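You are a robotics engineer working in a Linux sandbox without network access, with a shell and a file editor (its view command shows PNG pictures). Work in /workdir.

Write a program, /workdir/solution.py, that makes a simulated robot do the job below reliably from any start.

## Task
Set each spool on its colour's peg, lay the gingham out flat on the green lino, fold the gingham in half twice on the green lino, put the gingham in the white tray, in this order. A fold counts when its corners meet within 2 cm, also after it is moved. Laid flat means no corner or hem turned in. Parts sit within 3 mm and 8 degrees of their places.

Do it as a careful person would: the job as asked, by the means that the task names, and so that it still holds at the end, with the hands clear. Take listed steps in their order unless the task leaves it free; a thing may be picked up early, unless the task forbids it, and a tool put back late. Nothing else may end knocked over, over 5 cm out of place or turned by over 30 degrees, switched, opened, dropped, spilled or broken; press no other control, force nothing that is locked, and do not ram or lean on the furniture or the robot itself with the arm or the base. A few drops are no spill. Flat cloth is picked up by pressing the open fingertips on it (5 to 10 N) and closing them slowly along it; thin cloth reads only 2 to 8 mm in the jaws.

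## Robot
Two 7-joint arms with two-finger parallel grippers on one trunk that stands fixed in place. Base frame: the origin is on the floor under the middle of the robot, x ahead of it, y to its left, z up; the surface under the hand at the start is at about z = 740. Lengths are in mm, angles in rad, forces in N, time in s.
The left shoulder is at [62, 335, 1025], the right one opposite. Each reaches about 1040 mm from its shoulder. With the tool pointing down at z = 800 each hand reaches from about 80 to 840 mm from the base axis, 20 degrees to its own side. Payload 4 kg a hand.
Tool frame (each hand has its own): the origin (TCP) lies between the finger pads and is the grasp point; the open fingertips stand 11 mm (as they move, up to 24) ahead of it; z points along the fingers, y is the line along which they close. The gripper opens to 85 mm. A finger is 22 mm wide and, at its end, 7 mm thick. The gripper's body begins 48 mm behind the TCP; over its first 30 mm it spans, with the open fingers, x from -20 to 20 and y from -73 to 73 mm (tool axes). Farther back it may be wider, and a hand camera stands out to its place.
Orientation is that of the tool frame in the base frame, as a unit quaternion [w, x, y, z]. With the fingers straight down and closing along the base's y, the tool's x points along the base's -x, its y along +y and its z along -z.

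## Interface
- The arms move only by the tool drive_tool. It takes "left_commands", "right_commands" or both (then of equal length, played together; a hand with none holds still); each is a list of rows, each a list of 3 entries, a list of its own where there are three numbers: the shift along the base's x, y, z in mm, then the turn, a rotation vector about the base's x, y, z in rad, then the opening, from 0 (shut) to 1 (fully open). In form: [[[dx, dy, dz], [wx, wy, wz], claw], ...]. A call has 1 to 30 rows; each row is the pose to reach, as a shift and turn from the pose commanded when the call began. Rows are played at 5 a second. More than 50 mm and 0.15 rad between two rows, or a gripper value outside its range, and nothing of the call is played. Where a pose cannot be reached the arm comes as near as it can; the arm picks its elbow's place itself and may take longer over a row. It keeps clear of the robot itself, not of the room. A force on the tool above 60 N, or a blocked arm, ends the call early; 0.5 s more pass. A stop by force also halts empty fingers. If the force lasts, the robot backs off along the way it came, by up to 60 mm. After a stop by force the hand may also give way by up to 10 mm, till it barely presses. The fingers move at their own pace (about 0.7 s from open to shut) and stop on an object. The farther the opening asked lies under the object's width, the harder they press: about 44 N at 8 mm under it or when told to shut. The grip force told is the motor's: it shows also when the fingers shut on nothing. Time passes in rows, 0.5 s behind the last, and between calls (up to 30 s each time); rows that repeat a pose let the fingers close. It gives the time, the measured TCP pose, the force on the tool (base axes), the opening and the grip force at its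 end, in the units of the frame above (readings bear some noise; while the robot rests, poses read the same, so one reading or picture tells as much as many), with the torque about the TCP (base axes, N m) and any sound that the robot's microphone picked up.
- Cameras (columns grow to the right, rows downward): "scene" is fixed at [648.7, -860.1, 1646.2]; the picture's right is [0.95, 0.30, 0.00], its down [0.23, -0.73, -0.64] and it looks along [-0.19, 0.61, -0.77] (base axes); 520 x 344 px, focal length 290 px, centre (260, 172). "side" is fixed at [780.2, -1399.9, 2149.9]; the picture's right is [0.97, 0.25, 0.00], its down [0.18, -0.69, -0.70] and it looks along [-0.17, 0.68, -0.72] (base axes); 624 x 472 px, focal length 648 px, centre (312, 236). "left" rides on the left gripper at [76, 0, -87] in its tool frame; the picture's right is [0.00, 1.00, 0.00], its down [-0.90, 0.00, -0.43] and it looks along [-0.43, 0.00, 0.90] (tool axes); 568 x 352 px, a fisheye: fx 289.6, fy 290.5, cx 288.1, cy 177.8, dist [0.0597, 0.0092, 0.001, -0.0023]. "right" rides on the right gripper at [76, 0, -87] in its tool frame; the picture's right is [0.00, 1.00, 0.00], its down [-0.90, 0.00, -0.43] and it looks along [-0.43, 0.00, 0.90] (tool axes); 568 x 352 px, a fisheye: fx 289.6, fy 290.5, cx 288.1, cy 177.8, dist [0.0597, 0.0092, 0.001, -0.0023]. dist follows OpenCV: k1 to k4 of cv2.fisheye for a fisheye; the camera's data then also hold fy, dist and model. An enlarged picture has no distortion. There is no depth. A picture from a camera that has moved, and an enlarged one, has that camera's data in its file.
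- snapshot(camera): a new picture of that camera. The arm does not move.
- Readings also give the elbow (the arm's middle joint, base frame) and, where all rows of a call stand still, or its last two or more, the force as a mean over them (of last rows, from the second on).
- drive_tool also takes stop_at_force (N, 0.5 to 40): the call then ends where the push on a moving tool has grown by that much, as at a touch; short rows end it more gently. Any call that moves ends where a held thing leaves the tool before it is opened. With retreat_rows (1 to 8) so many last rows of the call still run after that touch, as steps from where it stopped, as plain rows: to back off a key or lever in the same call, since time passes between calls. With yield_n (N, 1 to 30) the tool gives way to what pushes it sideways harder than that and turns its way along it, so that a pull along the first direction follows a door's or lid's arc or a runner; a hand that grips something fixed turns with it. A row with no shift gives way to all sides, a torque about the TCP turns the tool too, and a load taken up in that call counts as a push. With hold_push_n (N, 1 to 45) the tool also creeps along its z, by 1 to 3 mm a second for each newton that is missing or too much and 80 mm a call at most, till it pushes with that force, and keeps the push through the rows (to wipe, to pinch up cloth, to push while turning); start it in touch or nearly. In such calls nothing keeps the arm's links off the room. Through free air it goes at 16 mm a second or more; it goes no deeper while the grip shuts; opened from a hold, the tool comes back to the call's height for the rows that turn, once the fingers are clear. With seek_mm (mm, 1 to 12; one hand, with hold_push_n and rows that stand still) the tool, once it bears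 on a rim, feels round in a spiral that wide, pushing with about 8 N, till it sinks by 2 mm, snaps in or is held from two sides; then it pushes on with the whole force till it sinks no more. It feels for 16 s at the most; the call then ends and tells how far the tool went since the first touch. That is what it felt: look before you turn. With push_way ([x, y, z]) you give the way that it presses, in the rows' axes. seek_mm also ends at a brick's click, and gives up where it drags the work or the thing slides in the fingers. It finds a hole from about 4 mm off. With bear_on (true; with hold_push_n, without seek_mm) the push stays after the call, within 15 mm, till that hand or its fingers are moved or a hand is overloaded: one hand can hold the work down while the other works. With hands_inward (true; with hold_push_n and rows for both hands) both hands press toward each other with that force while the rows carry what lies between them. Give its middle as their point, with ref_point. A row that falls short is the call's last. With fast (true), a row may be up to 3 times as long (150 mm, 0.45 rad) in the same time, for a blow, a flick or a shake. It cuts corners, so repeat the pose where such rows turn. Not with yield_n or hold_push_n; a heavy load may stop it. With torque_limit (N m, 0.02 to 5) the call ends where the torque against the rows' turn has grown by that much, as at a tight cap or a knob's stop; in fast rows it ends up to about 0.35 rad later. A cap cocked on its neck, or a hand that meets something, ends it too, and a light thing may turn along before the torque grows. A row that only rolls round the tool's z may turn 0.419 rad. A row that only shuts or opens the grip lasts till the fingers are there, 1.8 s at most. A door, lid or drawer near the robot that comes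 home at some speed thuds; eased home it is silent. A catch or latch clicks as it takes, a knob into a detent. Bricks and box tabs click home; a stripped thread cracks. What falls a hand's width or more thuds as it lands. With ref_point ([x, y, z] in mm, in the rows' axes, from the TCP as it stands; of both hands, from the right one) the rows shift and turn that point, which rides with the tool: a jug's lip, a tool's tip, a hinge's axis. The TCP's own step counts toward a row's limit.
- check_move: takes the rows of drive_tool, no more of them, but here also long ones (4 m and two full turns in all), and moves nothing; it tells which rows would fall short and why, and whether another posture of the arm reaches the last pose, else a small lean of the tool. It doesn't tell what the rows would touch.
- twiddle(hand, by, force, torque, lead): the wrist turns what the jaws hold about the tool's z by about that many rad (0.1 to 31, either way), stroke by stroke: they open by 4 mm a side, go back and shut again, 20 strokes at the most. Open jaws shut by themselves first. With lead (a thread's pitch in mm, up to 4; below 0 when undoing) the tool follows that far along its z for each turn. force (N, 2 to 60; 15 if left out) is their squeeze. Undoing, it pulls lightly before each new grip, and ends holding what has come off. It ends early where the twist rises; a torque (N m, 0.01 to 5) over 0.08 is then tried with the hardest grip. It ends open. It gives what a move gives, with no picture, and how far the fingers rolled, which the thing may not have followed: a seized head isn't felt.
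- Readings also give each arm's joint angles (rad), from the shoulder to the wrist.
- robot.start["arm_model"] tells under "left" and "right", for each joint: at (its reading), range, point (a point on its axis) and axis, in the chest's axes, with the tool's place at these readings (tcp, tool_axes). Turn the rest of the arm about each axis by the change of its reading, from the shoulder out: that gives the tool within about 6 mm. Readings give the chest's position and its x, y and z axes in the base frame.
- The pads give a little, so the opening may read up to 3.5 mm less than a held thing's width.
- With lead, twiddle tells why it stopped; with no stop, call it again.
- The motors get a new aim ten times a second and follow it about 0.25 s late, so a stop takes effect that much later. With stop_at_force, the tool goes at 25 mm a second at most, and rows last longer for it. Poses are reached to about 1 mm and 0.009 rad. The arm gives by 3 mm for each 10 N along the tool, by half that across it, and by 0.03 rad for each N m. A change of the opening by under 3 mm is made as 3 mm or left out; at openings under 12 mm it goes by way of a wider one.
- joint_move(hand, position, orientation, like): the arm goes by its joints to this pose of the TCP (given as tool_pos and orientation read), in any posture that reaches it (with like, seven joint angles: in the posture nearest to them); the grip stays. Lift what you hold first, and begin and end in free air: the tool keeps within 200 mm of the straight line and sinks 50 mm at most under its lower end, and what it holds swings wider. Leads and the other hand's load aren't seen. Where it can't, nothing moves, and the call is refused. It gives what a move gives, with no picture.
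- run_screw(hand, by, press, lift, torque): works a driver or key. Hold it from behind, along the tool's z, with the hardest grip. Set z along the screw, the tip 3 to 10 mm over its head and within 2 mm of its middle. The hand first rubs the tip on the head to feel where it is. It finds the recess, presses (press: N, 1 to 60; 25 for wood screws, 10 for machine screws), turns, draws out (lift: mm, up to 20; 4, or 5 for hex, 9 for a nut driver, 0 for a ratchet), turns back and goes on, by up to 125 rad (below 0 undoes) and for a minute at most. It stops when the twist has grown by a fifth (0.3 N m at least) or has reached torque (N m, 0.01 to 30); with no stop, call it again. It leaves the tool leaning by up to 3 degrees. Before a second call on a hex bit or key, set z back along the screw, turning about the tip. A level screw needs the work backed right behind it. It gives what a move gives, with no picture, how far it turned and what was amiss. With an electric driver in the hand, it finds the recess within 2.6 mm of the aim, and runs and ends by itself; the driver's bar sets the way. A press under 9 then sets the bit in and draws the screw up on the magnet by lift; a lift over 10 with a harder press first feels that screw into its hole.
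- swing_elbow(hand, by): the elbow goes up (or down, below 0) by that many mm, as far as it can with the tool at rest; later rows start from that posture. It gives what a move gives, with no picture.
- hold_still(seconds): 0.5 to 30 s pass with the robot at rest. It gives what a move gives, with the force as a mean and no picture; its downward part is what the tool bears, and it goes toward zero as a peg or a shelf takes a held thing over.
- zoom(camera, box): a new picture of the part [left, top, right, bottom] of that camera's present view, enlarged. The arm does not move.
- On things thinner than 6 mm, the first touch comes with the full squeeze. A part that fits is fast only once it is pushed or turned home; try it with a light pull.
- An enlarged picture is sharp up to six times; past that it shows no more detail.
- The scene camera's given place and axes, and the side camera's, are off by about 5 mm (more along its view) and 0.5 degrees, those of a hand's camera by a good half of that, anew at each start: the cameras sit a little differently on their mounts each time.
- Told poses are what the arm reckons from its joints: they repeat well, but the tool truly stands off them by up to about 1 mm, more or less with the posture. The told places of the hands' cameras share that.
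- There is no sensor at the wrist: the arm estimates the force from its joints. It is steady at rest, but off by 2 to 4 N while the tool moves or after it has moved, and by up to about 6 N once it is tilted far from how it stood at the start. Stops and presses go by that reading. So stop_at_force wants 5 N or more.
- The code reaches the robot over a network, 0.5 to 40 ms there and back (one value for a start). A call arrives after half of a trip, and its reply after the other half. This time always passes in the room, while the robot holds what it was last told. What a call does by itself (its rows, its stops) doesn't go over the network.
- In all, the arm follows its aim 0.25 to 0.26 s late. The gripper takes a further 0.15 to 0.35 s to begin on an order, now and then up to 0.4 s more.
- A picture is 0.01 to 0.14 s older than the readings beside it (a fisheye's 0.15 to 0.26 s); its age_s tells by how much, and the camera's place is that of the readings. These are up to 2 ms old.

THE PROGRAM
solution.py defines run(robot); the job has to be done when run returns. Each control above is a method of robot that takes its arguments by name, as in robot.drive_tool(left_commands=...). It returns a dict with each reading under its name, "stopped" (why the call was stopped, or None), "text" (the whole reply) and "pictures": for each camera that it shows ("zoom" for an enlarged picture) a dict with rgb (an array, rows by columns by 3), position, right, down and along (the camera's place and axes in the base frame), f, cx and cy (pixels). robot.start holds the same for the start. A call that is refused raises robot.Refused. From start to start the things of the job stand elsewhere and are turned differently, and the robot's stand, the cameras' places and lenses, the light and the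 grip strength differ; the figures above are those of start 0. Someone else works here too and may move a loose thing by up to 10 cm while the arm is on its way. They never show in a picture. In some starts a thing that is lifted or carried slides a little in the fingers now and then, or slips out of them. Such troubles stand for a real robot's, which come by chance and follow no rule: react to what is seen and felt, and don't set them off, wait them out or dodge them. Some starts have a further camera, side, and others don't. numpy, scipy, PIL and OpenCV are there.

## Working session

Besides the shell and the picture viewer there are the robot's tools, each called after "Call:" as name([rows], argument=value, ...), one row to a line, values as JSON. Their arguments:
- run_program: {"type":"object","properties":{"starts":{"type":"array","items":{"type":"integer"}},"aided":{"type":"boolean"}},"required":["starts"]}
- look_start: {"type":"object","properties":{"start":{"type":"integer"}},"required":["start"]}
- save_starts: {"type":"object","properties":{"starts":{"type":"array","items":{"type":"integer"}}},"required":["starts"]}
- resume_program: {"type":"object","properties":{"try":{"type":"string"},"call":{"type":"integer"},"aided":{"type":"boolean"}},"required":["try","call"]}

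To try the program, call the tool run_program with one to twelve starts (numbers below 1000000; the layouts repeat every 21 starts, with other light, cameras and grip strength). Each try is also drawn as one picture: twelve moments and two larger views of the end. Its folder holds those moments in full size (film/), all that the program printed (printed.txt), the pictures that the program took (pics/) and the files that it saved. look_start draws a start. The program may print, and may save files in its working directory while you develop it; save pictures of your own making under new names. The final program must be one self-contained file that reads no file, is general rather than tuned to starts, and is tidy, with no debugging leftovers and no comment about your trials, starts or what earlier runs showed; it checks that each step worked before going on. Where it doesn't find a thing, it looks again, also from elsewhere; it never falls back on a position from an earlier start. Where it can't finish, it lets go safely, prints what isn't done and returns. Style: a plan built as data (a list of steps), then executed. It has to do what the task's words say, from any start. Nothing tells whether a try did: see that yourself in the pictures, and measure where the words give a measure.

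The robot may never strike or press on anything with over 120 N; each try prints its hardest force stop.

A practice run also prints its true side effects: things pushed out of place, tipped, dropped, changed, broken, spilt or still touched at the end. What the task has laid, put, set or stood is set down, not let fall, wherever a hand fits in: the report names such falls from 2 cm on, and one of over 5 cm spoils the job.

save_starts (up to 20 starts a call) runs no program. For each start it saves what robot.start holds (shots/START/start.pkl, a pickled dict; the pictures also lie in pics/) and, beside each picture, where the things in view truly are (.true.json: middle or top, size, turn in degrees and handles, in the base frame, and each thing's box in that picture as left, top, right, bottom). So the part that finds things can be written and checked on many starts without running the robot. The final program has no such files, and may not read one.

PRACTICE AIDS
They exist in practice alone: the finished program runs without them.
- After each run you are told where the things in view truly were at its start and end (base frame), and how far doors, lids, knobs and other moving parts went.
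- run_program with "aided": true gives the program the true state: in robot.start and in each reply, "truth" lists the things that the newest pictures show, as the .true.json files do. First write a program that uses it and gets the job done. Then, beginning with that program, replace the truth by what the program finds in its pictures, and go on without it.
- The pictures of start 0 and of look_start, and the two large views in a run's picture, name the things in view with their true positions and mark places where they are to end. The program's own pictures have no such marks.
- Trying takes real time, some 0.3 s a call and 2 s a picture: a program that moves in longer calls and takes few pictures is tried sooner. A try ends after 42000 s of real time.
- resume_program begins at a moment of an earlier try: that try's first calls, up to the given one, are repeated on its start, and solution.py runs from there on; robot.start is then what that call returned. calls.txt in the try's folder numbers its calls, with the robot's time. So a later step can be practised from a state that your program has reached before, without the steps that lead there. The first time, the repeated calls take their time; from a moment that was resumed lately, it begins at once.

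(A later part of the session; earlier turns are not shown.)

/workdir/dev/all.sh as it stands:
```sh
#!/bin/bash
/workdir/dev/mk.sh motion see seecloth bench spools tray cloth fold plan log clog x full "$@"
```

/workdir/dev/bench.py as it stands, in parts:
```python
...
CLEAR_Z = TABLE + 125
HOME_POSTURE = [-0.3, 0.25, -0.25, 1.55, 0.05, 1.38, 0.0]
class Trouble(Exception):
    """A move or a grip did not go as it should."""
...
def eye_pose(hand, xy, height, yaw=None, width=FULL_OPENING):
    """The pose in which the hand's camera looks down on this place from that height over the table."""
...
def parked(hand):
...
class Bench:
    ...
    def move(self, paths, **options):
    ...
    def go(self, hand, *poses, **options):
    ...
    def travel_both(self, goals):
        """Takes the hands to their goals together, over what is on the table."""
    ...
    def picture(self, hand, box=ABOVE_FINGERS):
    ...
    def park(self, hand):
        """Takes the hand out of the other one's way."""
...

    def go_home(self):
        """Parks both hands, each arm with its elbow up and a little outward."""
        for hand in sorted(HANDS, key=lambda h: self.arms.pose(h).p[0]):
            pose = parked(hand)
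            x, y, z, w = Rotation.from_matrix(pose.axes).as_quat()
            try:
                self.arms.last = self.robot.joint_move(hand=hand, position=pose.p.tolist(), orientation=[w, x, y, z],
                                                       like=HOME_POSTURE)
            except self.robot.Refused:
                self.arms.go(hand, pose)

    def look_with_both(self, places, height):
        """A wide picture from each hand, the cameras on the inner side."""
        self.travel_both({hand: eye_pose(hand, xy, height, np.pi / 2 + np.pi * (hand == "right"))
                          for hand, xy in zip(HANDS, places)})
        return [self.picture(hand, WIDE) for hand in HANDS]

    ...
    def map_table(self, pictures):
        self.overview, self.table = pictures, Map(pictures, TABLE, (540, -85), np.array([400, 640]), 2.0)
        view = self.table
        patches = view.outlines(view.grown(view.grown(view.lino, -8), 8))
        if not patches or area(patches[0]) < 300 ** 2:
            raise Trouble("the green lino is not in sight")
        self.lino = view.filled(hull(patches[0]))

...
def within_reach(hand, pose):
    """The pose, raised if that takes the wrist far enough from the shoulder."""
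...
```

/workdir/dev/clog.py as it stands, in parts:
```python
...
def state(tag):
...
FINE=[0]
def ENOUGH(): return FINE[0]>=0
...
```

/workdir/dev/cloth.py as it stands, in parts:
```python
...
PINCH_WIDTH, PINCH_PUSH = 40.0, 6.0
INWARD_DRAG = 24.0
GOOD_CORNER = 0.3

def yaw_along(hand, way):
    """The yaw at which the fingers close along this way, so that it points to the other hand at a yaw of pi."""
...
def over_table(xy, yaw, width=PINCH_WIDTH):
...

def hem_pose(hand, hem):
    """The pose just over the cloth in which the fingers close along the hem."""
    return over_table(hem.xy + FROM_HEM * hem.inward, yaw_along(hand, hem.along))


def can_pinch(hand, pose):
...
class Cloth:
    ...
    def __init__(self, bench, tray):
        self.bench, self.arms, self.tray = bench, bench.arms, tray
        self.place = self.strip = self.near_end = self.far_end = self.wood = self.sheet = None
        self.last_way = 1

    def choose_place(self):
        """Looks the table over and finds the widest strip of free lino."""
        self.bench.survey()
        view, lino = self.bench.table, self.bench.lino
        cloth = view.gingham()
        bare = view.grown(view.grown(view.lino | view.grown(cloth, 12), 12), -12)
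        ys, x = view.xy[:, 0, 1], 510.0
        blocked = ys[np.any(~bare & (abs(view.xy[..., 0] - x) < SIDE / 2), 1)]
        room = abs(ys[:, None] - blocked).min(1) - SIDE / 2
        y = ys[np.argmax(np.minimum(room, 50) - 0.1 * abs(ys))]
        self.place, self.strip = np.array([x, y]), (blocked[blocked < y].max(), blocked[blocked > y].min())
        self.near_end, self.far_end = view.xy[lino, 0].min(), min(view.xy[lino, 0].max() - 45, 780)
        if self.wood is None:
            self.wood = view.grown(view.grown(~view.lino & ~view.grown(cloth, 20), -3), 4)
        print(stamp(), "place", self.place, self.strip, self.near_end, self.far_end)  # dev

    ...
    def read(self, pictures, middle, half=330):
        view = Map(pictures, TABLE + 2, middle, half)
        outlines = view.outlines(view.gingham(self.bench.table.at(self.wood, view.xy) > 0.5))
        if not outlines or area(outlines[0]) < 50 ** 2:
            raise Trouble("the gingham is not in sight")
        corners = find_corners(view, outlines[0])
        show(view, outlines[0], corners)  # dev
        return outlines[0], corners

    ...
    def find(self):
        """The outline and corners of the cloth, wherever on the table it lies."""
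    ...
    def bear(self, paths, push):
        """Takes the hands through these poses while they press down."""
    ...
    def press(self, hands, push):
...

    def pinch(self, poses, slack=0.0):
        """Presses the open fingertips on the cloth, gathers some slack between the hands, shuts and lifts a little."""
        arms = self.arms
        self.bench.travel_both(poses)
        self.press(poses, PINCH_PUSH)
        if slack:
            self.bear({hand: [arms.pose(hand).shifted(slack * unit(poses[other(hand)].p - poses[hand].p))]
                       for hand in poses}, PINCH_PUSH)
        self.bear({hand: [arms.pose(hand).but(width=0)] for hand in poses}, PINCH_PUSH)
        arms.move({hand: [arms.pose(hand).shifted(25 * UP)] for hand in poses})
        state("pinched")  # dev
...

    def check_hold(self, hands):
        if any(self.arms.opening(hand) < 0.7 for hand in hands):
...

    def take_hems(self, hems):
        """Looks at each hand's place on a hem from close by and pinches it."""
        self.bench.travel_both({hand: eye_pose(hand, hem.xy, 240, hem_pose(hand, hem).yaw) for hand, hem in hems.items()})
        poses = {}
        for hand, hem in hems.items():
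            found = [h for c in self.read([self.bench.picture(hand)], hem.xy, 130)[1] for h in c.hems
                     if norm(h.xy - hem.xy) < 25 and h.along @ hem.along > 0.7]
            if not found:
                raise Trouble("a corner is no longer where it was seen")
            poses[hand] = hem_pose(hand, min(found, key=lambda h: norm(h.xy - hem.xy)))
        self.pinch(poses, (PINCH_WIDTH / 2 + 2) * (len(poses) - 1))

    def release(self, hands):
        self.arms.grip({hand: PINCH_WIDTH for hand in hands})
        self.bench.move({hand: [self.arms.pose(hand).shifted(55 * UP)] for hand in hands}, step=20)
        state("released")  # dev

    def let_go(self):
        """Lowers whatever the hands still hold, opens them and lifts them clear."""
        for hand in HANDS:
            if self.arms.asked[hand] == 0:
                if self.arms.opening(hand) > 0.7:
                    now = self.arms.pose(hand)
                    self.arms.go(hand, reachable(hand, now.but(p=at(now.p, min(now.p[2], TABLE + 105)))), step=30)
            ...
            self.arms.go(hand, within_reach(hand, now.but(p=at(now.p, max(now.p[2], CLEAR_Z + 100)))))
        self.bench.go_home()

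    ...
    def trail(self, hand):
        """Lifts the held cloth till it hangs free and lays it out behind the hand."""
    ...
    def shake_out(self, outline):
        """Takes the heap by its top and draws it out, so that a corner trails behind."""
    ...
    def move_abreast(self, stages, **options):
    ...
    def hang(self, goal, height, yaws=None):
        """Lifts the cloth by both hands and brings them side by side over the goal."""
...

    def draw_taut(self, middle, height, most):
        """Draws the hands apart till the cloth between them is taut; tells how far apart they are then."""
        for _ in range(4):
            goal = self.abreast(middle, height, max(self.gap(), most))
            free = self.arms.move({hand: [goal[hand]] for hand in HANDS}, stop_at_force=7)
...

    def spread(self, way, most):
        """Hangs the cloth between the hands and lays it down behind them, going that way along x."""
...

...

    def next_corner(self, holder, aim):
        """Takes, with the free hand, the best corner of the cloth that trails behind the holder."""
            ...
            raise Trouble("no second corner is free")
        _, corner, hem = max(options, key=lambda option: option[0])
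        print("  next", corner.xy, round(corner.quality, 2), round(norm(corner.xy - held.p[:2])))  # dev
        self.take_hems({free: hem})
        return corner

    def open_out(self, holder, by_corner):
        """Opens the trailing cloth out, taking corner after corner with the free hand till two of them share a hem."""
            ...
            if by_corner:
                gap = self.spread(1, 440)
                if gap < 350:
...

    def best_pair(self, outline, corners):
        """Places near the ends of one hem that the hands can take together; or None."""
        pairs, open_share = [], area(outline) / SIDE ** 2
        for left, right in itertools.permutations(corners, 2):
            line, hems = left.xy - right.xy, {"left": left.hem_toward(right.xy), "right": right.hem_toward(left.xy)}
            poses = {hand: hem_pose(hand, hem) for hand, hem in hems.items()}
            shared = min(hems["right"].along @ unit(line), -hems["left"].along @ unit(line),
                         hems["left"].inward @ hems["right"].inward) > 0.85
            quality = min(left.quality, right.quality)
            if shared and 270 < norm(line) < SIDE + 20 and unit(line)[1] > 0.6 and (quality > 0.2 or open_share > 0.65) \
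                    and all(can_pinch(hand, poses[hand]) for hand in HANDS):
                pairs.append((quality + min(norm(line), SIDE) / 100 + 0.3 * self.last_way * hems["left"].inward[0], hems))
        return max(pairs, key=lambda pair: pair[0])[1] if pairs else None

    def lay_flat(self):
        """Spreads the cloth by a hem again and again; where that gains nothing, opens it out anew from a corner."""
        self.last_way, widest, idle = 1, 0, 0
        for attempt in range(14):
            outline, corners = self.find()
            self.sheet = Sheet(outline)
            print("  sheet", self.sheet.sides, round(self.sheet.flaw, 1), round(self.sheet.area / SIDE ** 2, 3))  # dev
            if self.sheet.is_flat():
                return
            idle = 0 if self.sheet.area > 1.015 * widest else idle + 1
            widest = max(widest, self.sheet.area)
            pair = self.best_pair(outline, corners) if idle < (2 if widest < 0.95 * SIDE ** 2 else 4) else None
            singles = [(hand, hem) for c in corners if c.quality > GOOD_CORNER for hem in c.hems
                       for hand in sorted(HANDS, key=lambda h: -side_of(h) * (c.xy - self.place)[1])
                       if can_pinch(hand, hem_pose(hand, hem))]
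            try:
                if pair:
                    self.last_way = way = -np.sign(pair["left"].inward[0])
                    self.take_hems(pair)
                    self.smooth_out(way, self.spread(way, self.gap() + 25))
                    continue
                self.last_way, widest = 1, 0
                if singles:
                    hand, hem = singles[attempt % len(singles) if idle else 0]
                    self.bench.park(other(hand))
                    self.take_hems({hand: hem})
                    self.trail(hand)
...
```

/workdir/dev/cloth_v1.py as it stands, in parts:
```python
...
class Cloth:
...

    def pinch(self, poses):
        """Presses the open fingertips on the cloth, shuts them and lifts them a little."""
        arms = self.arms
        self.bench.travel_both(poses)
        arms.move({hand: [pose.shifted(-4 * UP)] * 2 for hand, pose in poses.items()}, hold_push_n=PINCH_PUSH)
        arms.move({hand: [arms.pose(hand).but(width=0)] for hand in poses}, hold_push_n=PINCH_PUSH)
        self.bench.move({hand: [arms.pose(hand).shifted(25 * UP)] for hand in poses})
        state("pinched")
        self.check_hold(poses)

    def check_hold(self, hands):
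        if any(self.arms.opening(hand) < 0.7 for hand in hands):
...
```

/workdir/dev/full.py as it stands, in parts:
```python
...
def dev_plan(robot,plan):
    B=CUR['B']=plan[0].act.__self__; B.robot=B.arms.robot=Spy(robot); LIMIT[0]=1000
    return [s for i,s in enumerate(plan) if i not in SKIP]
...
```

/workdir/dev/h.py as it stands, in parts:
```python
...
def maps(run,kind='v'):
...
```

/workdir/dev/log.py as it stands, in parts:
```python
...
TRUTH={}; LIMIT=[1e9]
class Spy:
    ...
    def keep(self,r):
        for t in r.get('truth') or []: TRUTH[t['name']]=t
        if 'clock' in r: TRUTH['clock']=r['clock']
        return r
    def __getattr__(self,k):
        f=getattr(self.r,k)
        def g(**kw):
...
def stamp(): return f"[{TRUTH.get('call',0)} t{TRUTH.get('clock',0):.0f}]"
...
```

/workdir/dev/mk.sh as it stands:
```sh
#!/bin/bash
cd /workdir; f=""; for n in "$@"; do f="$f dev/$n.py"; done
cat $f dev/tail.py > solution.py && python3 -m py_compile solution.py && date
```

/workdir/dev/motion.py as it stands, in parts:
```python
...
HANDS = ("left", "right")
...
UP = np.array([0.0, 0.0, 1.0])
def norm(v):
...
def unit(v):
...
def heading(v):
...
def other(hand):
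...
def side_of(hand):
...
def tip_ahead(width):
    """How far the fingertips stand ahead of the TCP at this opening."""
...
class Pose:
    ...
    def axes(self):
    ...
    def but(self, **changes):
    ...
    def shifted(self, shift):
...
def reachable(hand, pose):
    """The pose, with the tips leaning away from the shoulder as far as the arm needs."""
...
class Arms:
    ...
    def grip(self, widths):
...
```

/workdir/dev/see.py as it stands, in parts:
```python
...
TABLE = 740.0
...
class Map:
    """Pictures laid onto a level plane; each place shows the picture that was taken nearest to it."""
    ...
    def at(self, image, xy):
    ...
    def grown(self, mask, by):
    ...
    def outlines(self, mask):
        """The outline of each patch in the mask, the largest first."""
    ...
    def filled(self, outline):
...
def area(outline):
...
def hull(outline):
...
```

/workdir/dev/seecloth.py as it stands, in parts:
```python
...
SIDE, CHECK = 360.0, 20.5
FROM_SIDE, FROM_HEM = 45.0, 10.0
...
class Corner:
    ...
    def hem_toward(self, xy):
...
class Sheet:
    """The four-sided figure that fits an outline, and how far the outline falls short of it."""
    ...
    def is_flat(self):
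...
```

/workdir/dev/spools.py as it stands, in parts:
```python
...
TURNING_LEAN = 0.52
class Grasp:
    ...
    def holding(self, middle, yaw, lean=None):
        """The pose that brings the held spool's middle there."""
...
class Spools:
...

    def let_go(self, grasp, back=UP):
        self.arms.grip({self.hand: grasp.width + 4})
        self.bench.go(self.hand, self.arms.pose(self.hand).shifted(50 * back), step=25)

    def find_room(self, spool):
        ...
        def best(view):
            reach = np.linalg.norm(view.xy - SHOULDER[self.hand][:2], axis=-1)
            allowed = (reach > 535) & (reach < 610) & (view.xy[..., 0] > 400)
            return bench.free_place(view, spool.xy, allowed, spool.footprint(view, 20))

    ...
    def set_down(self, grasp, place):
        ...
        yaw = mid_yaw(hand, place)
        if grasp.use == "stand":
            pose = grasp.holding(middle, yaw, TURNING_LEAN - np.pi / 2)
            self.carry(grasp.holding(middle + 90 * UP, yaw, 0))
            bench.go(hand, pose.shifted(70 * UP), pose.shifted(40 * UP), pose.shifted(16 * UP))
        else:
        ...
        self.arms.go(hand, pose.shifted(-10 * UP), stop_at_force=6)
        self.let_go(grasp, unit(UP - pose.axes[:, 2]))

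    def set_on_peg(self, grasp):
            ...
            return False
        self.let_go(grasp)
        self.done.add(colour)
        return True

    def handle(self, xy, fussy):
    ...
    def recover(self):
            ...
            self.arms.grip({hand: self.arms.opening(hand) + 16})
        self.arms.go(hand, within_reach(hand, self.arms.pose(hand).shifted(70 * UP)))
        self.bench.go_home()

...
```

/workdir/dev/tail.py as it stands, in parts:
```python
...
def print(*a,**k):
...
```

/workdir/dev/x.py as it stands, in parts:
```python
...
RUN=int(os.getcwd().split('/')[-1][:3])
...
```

View /workdir/view/m.png

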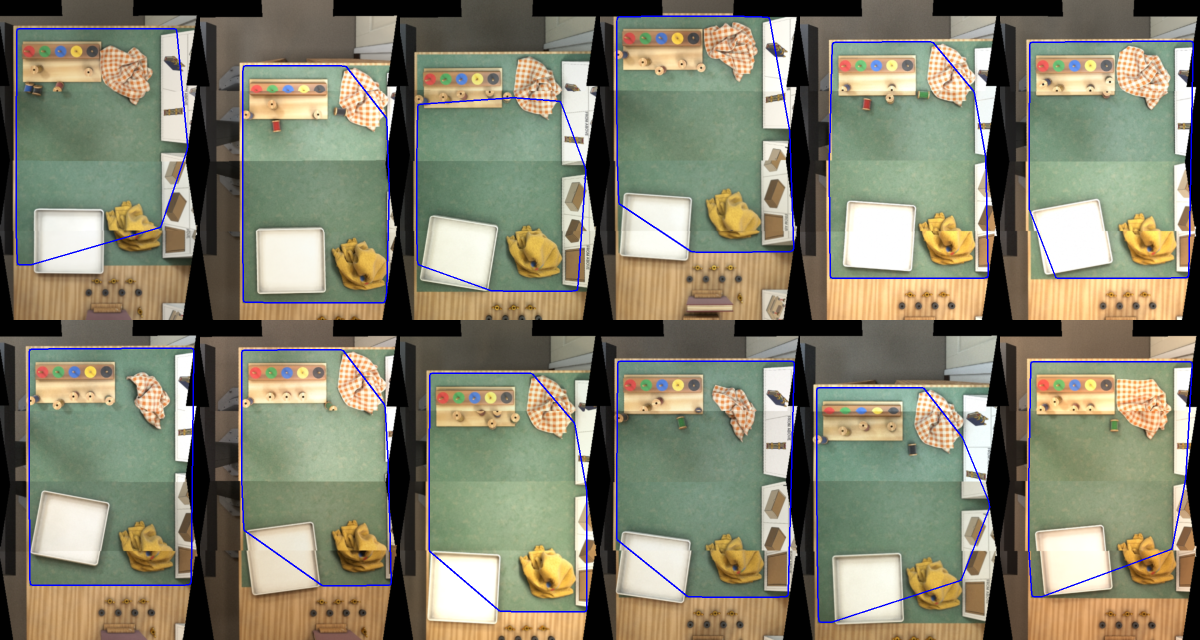

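```bash
cd /workdir; cat > dev/rough.py <<'E'
import sys,re,glob,numpy as np
# one token per rough-stage event: pinch width, distance to the nearest two true corners, taut gap, open share
for d in sorted(glob.glob(f'/workdir/runs/{sys.argv[1]}_start*'),key=lambda d:int(d.split('start')[-1])):
    out=[]; prev={}
    for l in open(d+'/log.txt'):
        m=re.match(r'\[(\d+) t(\d+)\] (pinched|heap|taut|laid|trailed|released) (.*)',l)
        if l.startswith('  sheet'): out.append(f"[{float(l.split()[-1])*100:.0f}]"); prev={}
        elif l.startswith('  next'): out.append('n'+l.split()[-2][1:]+'@'+l.split()[-1])
        elif 'looking again' in l and 'gingham' in l: out.append('!'+l.split(': ')[1][:14])
        elif m and '[[' in l:
            H={h:(np.array(eval(p)),float(w)) for h,p,w in re.findall(r'([lr])(\[.*?\]) w([\d.]+)',l)}; T=np.array(eval(l[l.index('[['):l.index(']]')+2]))
            if m[3] in('pinched','heap'):
                new=[h for h in H if h not in prev]
                if len(new)==1: p,w=H[new[0]]; D=np.sort(np.linalg.norm(T[:,:2]-p[:2],axis=1)); out.append(f"{m[3][0].upper()}w{w}({D[0]:.0f},{D[1]:.0f})")
                else: out.append('pair')
            elif m[3]=='taut' and len(H)==2: out.append(f"^{np.linalg.norm(H['l'][0]-H['r'][0]):.0f}"+'*'*int((T[:,2]>1000).sum()-2))
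            elif m[3]=='trailed': out.append('tr'+'*'*int(min(np.sort(np.linalg.norm(T-p,axis=1))[1] for p,_ in H.values())<110))
            prev=H
    print(d.split('start')[-1],' '.join(out))
E
python3 dev/rough.py 080
```

```text
100 [29] Hw2.9(54,109) tr n.59@272 !a pose is out  [35] Pw3.6(16,127) tr n.02@374 !a corner is no [37] Hw2.0(67,98) tr n.29@312 Pw2.9(18,95) tr n.41@304 Pw4.9(55,66) ^269* [32] Pw2.9(33,121) tr n.09@430 Pw3.2(36,181) ^436 n.4@278 Pw2.3(22,57) ^236 [88] pair ^249 [103] pair ^239 [101] pair ^248 [104] pair ^242 [100] pair ^250 [104] Pw2.3(22,293) tr n.37@432
101 [28] Hw4.0(38,95) tr n.04@310 Pw0.0(11,119) !the cloth is n [37] Hw0.0(48,113) pair tr !no second corn [20] Hw4.0(22,72) tr !no second corn [24] Pw4.0(3,73) tr n.82@371 Pw2.0(23,134) ^438 n.65@297 Pw2.4(29,79) ^261 [78] pair ^265 [100] pair ^260 [102] pair pair [32] Pw4.8(165,166) tr n.73@347 Pw2.4(20,23) ^347 [71] !a corner is no [71] Pw2.9(21,201) tr n.0@451 Pw0.0(37,113) !the cloth is n [34]
102 
103 [2] Hw1.7(20,42) tr n.24@370 Pw4.1(87,103) tr n.08@331 Pw2.9(44,69) ^297 [49] Pw2.9(18,110) tr n.0@450 Pw2.3(22,173) ^438 n.76@309 Pw2.9(14,40) ^271 [88] pair ^242 [92] pair ^250 [80] !a corner is no [80] Pw3.5(21,255) tr n.08@427 Pw3.2(26,154) ^438 n.01@387 Pw10.7(24,218) ^431 n.59@255 Pw2.9(21,31) ^232 [86] pair ^249 [102] pair ^238 [100] pair pair pair [24] Hw0.0(97,119) pair pair tr n.8@276 Pw3.5(142,166) tr n.17@291 Pw2.9(96,105) ^251
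104 [26] Hw2.8(42,99) tr n.1@339 Pw7.6(32,124) tr n.08@456 Pw2.8(20,275) ^438 n.79@280 Pw2.8(25,66) ^279 [64] Pw2.8(16,215) tr n.02@453 !a corner is no [35] Hw0.0(42,57) pair tr n.0@241 Pw3.6(42,61) tr* n.68@351 Pw2.8(34,69) ^334** [32] Hw0.0(68,117) pair tr !no second corn [26] Pw2.4(74,193) tr !no second corn [20] Hw4.8(60,95) tr n.13@269 Pw2.4(27,188) tr n.75@436 Pw2.8(30,154) ^438 n.18@265
105 [28] Hw4.0(42,110) tr n.03@228 Pw3.6(59,84) tr n.8@391 Pw2.8(22,140) ^420 n.58@271 !a pose is out  [39] Pw2.0(29,54) tr n.75@465 Pw2.8(18,185) ^439 n.86@350 !a pose is out  [66] pair ^249 [95] pair ^233 [102] pair ^235 [64] Pw2.8(23,279) tr n.11@440 Pw3.2(21,157) ^438 n.57@402 Pw10.8(26,192) ^438 n.06@325 !a corner is no [37] Hw0.0(136,141) pair pair tr n.38@285 Pw2.4(26,109) tr n.51@401 Pw2.8(36,113) ^403 n.06@333 !a corner is no [47] Hw0.0(117,139) pair pair tr n.01@233 Pw2.4(43,118) tr n.19@418 Pw4.0(30,164) ^430
106 [16] Hw4.5(26,80) tr !no second corn [23] Hw0.0(65,70) pair tr n.78@339 Pw2.9(18,25) tr n.49@434 Pw2.9(21,133) ^441 n.39@448 Pw3.5(19,272) ^439 n.81@337 Pw2.4(23,32) ^297 [90] pair ^255 [102] pair ^251 [101] pair ^259 [104] pair ^260 [98] pair ^257 [100] Pw2.9(26,305) tr n.16@449 Pw1.9(17,179) ^438 n.73@311 Pw3.2(17,46) ^268 [88] pair ^222 [88] pair ^222 [89] Pw2.4(25,285) tr n.34@450 Pw2.9(26,117) ^439 n.11@399 !a corner is no [52] Pw3.5(17,278) tr n.04@411
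107 [24] Hw3.1(48,105) tr n.2@359 Pw2.7(46,72) tr n.71@375 Pw2.0(18,40) ^398 n.75@417 Pw2.0(21,219) ^437 n.75@295 Pw2.7(21,29) ^273 [81] pair ^244 [76] pair ^212 [78] Pw2.7(16,305) tr n.74@428 Pw2.7(20,102) ^438 n.52@276 Pw3.9(24,30) ^246* [31] Hw0.0(56,92) pair pair tr n.03@294 Pw2.7(24,77) tr n.04@323 Pw3.5(17,25) ^312 [70] pair ^188 [40] !a corner is no [57] Pw2.7(17,231) tr n.06@447 Pw2.7(51,147) ^439 n.21@314 !a pose is out  [15] Hw0.0(97,168) pair pair tr n.81@358 Pw2.7(22,69) tr n.37@439
108 [26] Hw3.2(44,102) tr n.01@376 Pw1.6(34,116) tr n.82@452 Pw2.3(18,197) ^438 n.08@273 Pw3.7(26,33) ^263* [48] Pw2.8(20,236) tr n.0@420 Pw0.0(46,111) !the cloth is n [33] Hw0.0(108,109) pair tr n.47@290 Pw2.3(66,66) tr n.44@356 Pw2.1(17,93) ^394 n.06@394 Pw2.8(108,169) ^377 n.68@311 Pw2.1(31,121) ^307 [63] Pw2.8(22,244) tr n.1@379 Pw3.9(61,110) ^398 n.71@296 Pw3.9(21,89) ^284* [31] Hw0.0(25,97) pair pair tr n.32@411 Pw3.7(27,149) tr n.02@395 Pw2.8(24,111) ^435 n.75@271 !a pose is out  [50] pair ^204 [87] pair ^209 [93] pair ^237 [100]
109 [16] Hw3.3(29,86) tr n.37@374 Pw2.6(30,176) tr n.77@455 Pw2.6(33,179) ^438 n.82@325 Pw2.6(22,106) ^302 [89] !a pose is out  [89] pair ^199 [85] Pw2.6(2,203) tr n.84@415 Pw2.3(31,111) ^409 n.68@271 Pw2.3(20,52) ^278 [78] pair ^207 [78] pair ^188 [67] Pw2.6(20,227) tr n.06@309 Pw3.6(10,93) ^263 [57] Pw2.6(21,167) tr n.75@458 Pw3.3(17,206) ^440
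110 [27] Hw3.6(40,94) tr n.82@319 Pw2.0(93,201) tr n.76@373 Pw2.8(21,34) ^405* n.83@259 Pw2.8(20,139) ^244 [63] Pw2.8(12,111) tr n.67@433 Pw2.4(14,158) ^438 n.79@335 Pw2.0(37,77) ^309 [82] pair ^259 [98] pair ^250 [99] pair ^252 [93] pair ^246 [95] pair ^242 [94] Pw2.8(20,295) tr n.03@430 Pw2.4(37,164) ^438 n.54@283 Pw2.4(25,62) ^247 [75] Pw2.4(15,234) tr n.0@242 Pw2.8(53,112) ^321 [89] pair ^211 [88] pair
111 [29] Hw2.0(70,113) tr n.34@278 Pw2.8(19,37) tr n.76@445 Pw2.5(21,227) ^439 n.16@279 Pw3.1(13,26) ^260* [39] Hw0.0(113,119) pair pair tr n.03@262 Pw4.5(26,29) tr* n.82@290 Pw2.5(21,43) ^277* [17] Pw2.8(22,241) tr n.16@266 Pw3.9(45,56) ^276 [36] Pw2.5(15,154) tr n.06@425 Pw2.8(72,174) ^424 n.02@403 Pw2.8(23,216) ^410 n.0@405 Pw2.0(42,228) ^437 n.01@365 !a corner is no [38] !the gingham is [24] Hw0.0(169,173) pair pair tr n.58@325 Pw4.5(22,115) tr n.0@443 Pw2.5(61,160) ^419 n.72@293 Pw1.7(43,46) ^251 [81] pair ^246 [56] !a corner is no [53] !a corner is no
```

```bash
cd /workdir; cp dev/cloth.py dev/cloth_v3.py; python3 - <<'E'
import re
def sub(f,a,b,cnt=1):
    s=open(f).read(); assert a in s,(f,a); open(f,'w').write(s.replace(a,b) if cnt==0 else s.replace(a,b,cnt))
B='dev/bench.py'
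sub(B,'''        patches = view.outlines(view.grown(view.grown(view.lino, -8), 8))
        if not patches or area(patches[0]) < 300 ** 2:
            raise Trouble("the green lino is not in sight")
        self.lino = view.filled(hull(patches[0]))''','''        patches = [patch for patch in view.outlines(view.grown(view.grown(view.lino, -8), 8)) if area(patch) > 60 ** 2]
        if not patches or area(patches[0]) < 300 ** 2:
            raise Trouble("the green lino is not in sight")
        self.lino = view.filled(cv2.boxPoints(cv2.minAreaRect(np.vstack(patches).astype(np.float32))))''')
s=open(B).read(); a=s.index("    def go_home(self):"); b=s.index("    def look_with_both")
s=s[:a]+'''    def lift_clear(self, hand):
        """Raises the hand well over everything on the table, its fingers pointing down."""
        now = self.arms.pose(hand)
        if now.p[2] < TABLE + 240:
            first = now.but(p=now.p + 45 * UP, lean=now.lean * min(1, 0.8 / max(norm(now.lean), 0.1)))
            self.arms.go(hand, first, reachable(hand, within_reach(hand, now.but(p=at(now.p, TABLE + 260), lean=(0, 0)))))

    def swing_to(self, hand, pose):
        """Goes by the joints to this pose high over the table, the elbow up and a little outward."""
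        self.lift_clear(hand)
        x, y, z, w = Rotation.from_matrix(pose.axes).as_quat()
        try:
            self.arms.last = self.robot.joint_move(hand=hand, position=pose.p.tolist(), orientation=[w, x, y, z],
                                                   like=HOME_POSTURE)
        except self.robot.Refused:
            self.arms.go(hand, pose)

    def go_home(self):
        for hand in HANDS:
            self.lift_clear(hand)
        for hand in sorted(HANDS, key=lambda h: self.arms.pose(h).p[0]):
            self.swing_to(hand, parked(hand))

    def untwist(self):
        """Goes home if an arm has worked itself into a twisted posture."""
        for hand in HANDS:
            _, shoulder, upper_arm, _, forearm, wrist, _ = self.arms.last[hand + "_joint angles"]
            if max(abs(upper_arm), abs(forearm)) > 1.2 or wrist < 0 or shoulder < -0.45:
                print(stamp(), "untwist", hand, self.arms.last[hand + "_joint angles"])  # dev
                return self.go_home()

'''+s[b:]
open(B,'w').write(s)

S='dev/spools.py'
sub(S,"allowed = (reach > 535) & (reach < 610)","allowed = (reach > 520) & (reach < 640)")
sub(S,'''        if grasp.use == "stand":
            pose = grasp.holding(middle, yaw, TURNING_LEAN - np.pi / 2)''','''        if grasp.use == "stand":
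            yaw += 0.85 * side_of(hand)
            pose = grasp.holding(middle, yaw, TURNING_LEAN - np.pi / 2)''')
sub(S,'''        self.let_go(grasp, unit(UP - pose.axes[:, 2]))''','''        self.let_go(grasp)
        if grasp.use == "stand":
            bench.lift_clear(hand)
            bench.untwist()''')
sub(S,'''    def let_go(self, grasp, back=UP):
        self.arms.grip({self.hand: grasp.width + 4})
        self.bench.go(self.hand, self.arms.pose(self.hand).shifted(50 * back), step=25)''','''    def let_go(self, grasp):
        self.arms.grip({self.hand: grasp.width + 4})
        self.bench.go(self.hand, self.arms.pose(self.hand).shifted(50 * UP), step=25)''')
sub(S,'''        self.arms.go(hand, within_reach(hand, self.arms.pose(hand).shifted(70 * UP)))
''','')

C='dev/cloth.py'
sub(C,'''        self.near_end, self.far_end = view.xy[lino, 0].min(), min(view.xy[lino, 0].max() - 45, 780)
''','''        ahead = ~bare & (abs(view.xy[..., 1] - y) < SIDE / 2 - 20) & (view.xy[..., 0] > x + SIDE / 2)
        self.near_end, self.far_end = view.xy[lino, 0].min(), np.min(view.xy[ahead, 0] - 30, initial=780)
''')
sub(C,'''def hem_pose(hand, hem):
    """The pose just over the cloth in which the fingers close along the hem."""
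    return over_table(hem.xy + FROM_HEM * hem.inward, yaw_along(hand, hem.along))
''','''def hem_pose(hand, hem, abreast=False):
    """The pose just over the cloth in which the fingers close along the hem; abreast, with the camera over the cloth."""
    if abreast:
        return over_table(hem.xy + FROM_HEM * hem.inward + (V['s'] - 45) * hem.along, heading(-hem.inward) % (2 * np.pi), V['w'])
    return over_table(hem.xy + FROM_HEM * hem.inward, yaw_along(hand, hem.along))
''')
s=open(C).read()
a=s.index("    def pinch(self"); b=s.index("    def check_hold")
s=s[:a]+'''    def pinch(self, poses):
        """Presses the open fingertips on the cloth, shuts them and lifts a little."""
        arms = self.arms
        self.bench.travel_both(poses)
        self.press(poses, PINCH_PUSH)
        self.bear({hand: [arms.pose(hand).but(width=0)] for hand in poses}, PINCH_PUSH)
        arms.move({hand: [arms.pose(hand).shifted(25 * UP)] for hand in poses})
        state("pinched")  # dev
        self.check_hold(poses)

'''+s[b:]
a=s.index("    def take_hems"); b=s.index("    def release(")
s=s[:a]+'''    def take_hems(self, hems):
        """Looks at each hand's place on a hem from close by and pinches it."""
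        abreast = len(hems) > 1
        self.bench.travel_both({hand: eye_pose(hand, hem.xy, 240, hem_pose(hand, hem, True).yaw if abreast else None)
                                for hand, hem in hems.items()})
        poses = {}
        for hand, hem in hems.items():
            found = [h for c in self.read([self.bench.picture(hand)], hem.xy, 130)[1] for h in c.hems
                     if norm(h.xy - hem.xy) < 25 and h.along @ hem.along > 0.7]
            view = self.view
            if not found and view.at(view.warmth, hem.xy + FROM_HEM * hem.inward) < 0.11:
                raise Trouble("a corner is no longer where it was seen")
            poses[hand] = hem_pose(hand, min(found or [hem], key=lambda h: norm(h.xy - hem.xy)), abreast)
        self.pinch(poses)

'''+s[b:]
s=s.replace("        view = Map(pictures, TABLE + 2, middle, half)\n","        self.view = view = Map(pictures, TABLE + 2, middle, half)\n").replace("self.wood = self.sheet = None","self.wood = self.view = self.sheet = None")
s=s.replace('''        for hand in HANDS:
            now = self.arms.pose(hand)
            self.arms.go(hand, within_reach(hand, now.but(p=at(now.p, max(now.p[2], CLEAR_Z + 100)))))
        self.bench.go_home()''','''        self.bench.go_home()''')
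s=s.replace("def draw_taut(self, middle, height, most):","def draw_taut(self, middle, height, most, yaws=None):").replace("max(self.gap(), most))","max(self.gap(), most), yaws)")
a=s.index("    def spread(self"); b=s.index("    def next_corner")
s=s[:a]+'''    def spread(self):
        """Hangs the cloth between the hands and lays it down behind them; tells how far apart they are."""
        end = self.place[0] + SIDE / 2 - 18
        start = np.array([end - 467, self.place[1]])
        self.hang(start, 385)
        gap = self.draw_taut(start, 385, 440)
        aside = max(gap - SIDE, 0) / 2
        self.move_abreast([self.abreast(start + [x, y], z, gap) for x, y, z in
                           ((0, 0, 368), (100, 0, 316), (422, aside, 64), (467, aside, 59))], step=25)
        state("laid")  # dev
        return gap

    def lay_by_sides(self, hems):
        """Hangs the cloth by two opposite hems, lays it down behind the hands and strokes the held pleat flat."""
        arms, way = self.arms, -np.sign(hems["left"].along[0])
        yaws = {"left": np.pi / 2, "right": 3 * np.pi / 2}
        end = self.place + [way * (SIDE / 2 - 62), 0]
        start = np.array([np.clip(end[0] - way * 440, 215, self.far_end), end[1]])
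        self.take_hems(hems)
        self.hang(start, 355, yaws)
        gap = self.draw_taut(start, 355, SIDE + 10, yaws)

        def stage(xy, tips, tilt=0.0):
            poses = self.abreast(xy, tips + tip_ahead(0), gap, yaws)
            return {hand: pose.but(lean=[way * tilt, 0]).shifted(tip_ahead(0) * np.array([-way * np.sin(tilt), 0, np.cos(tilt) - 1]))
                    if tilt else pose for hand, pose in poses.items()}

        landing = [stage(end - [way * back, 0], tips, tilt) for back, tips, tilt in V['path']]
        self.move_abreast([stage(start, 314), stage(start + [way * 105, 0], 276), stage(end - [way * (V['path'][0][0] + 40), 0], 50),
                           landing[0]], step=25)
        self.move_abreast(landing[1:], step=10)
        state("lowered")  # dev
        self.press(HANDS, PINCH_PUSH)
        self.bear({hand: [arms.pose(hand).but(width=V['w'] + 4)] for hand in HANDS}, PINCH_PUSH)
        self.bear({hand: [arms.pose(hand).shifted([way * 25, 0, 0])] for hand in HANDS}, 4)
        self.bench.move({hand: [arms.pose(hand).shifted(55 * UP)] for hand in HANDS}, step=20)
        self.last_way = way
        state("smoothed")  # dev

'''+s[b:]
s=s.replace("gap = self.spread(1, 440)","gap = self.spread()").replace("INWARD_DRAG = 24.0\n","")
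# second choice when two layers are caught
s=s.replace('''        _, corner, hem = max(options, key=lambda option: option[0])
        print("  next", corner.xy, round(corner.quality, 2), round(norm(corner.xy - held.p[:2])))  # dev
        self.take_hems({free: hem})
        return corner''','''        _, corner, hem = max(options, key=lambda option: option[0])
        print("  next", corner.xy, round(corner.quality, 2), round(norm(corner.xy - held.p[:2])))  # dev
        self.take_hems({free: hem})''')
a=s.index("    def best_pair"); 
s=s[:a]+'''    def best_pair(self, outline, corners):
        """Places on two opposite hems, near the ends of the hem between them, that the hands can take together; or None."""
        pairs, open_share = [], area(outline) / SIDE ** 2
        for left, right in itertools.permutations(corners, 2):
            line, front = left.xy - right.xy, (left.hem_toward(right.xy), right.hem_toward(left.xy))
            hems = {hand: corner.hems[corner.hems[0] is hem] for hand, corner, hem in zip(HANDS, (left, right), front)}
            shared = min(front[0].along @ unit(line), -front[1].along @ unit(line), front[0].inward @ front[1].inward) > 0.85
            square = min(-side_of(hand) * hem.inward @ unit(line) for hand, hem in hems.items()) > 0.7
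            quality = min(left.quality, right.quality)
            if shared and square and 270 < norm(line) < SIDE + 25 and unit(line)[1] > 0.6 and (quality > 0.2 or open_share > 0.65) \\
                    and all(can_pinch(hand, hem_pose(hand, hem, True)) for hand, hem in hems.items()):
                pairs.append((quality + min(norm(line), SIDE) / 200 + 0.3 * self.last_way * front[0].inward[0], hems))
        return max(pairs, key=lambda pair: pair[0])[1] if pairs else None

    def lay_flat(self):
        """Lays the cloth down by a hem again and again; where that gains nothing, opens it out anew from a corner."""
        self.last_way, widest, idle = 1, 0, 0
        for attempt in range(MOST_LAYS):
            self.bench.untwist()
            outline, corners = self.find()
            self.sheet = Sheet(outline)
            print("  sheet", self.sheet.sides, round(self.sheet.flaw, 1), round(self.sheet.area / SIDE ** 2, 3))  # dev
            if self.sheet.is_flat():
                if not ENOUGH(): widest = 0  # dev
                else:  # dev
                 return
            idle = 0 if self.sheet.area > 1.015 * widest else idle + 1
            widest = max(widest, self.sheet.area)
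            vary()  # dev
            pair = self.best_pair(outline, corners) if idle < (2 if widest < 0.9 * SIDE ** 2 else 5) else None
            singles = [(hand, hem) for c in corners if c.quality > GOOD_CORNER for hem in c.hems
                       for hand in sorted(HANDS, key=lambda h: -side_of(h) * (c.xy - self.place)[1])
                       if can_pinch(hand, hem_pose(hand, hem))]
            try:
                if pair:
                    self.lay_by_sides(pair)
                    continue
                self.last_way, widest = 1, 0
                if singles:
                    hand, hem = singles[attempt % len(singles) if idle else 0]
                    self.bench.park(other(hand))
                    self.take_hems({hand: hem})
                    self.trail(hand)
                    self.open_out(hand, True)
                else:
                    self.open_out(self.shake_out(outline), False)
            except Trouble as trouble:
                print(f"gingham: {trouble}; looking again")
                self.let_go()
        raise Trouble("the gingham does not lie flat")
'''
s=s.replace("GOOD_CORNER = 0.3","GOOD_CORNER = 0.15\nMOST_LAYS = 40")
open(C,'w').write(s)
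E
cat > dev/e40.py <<'E'
SKIP=(1,7); FINE[0]=-1
def P0(t): return [(0,44,t),(0,33,t),(0,24,t),(0,14,.6*t),(0,5,0)]
def P1(t): return [(35,44,t),(25,28,t),(22,16,t),(15,10,.5*t),(0,6,0)]
def P2(t): return [(45,44,t),(38,26,t),(36,13,t),(32,11,0),(0,7,0)]
VARS=[dict(w=40,s=45,path=P0(.45)),dict(w=40,s=45,path=P1(.45)),dict(w=40,s=45,path=P2(.3)),dict(w=31,s=45.5,path=P0(.45)),
      dict(w=31,s=45.5,path=P1(.45)),dict(w=31,s=45.5,path=P2(.3)),dict(w=31,s=30.5,path=P1(.3))]
V={}; VN=[int(os.getcwd().split('start')[-1])]
def vary():
    VN[0]+=1; V.update(VARS[VN[0]%len(VARS)]); print('  var',VN[0]%len(VARS))
E
python3 - <<'E'
s=open('/workdir/dev/log.py').read()
if 'ELBOW' not in s:
    s=s.replace("        if 'clock' in r: TRUTH['clock']=r['clock']\n","        if 'clock' in r: TRUTH['clock']=r['clock']\n        for h in HANDS:\n            if h+'_elbow' in r and r[h+'_elbow'][2]<960: print(stamp(),'ELBOW',h,r[h+'_elbow'])\n")
    open('/workdir/dev/log.py','w').write(s)
E
dev/all.sh e40; grep -n "FINE" dev/*.py | cut -c1-100
```

```text
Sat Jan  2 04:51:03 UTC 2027
dev/clog.py:21:FINE=[0]
dev/clog.py:22:def ENOUGH(): return FINE[0]>=0
dev/e13.py:8:    def s2(self,*a): FINE[0]+=1; return so(self,*a)
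dev/e13.py:9:    Cloth.smooth_out=s2; ENOUGH=lambda:FINE[0]>=3
dev/e40.py:1:SKIP=(1,7); FINE[0]=-1
```

```bash
cd /workdir; sed -i 's/^SKIP=(1,7); FINE/SKIP=(7,); LIM=1200; FINE/' dev/e40.py; sed -i 's/^SKIP=()/SKIP=(); LIM=1000/; s/LIMIT\[0\]=1000/LIMIT[0]=LIM/' dev/full.py; dev/all.sh e40
```

```text
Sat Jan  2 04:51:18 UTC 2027
```

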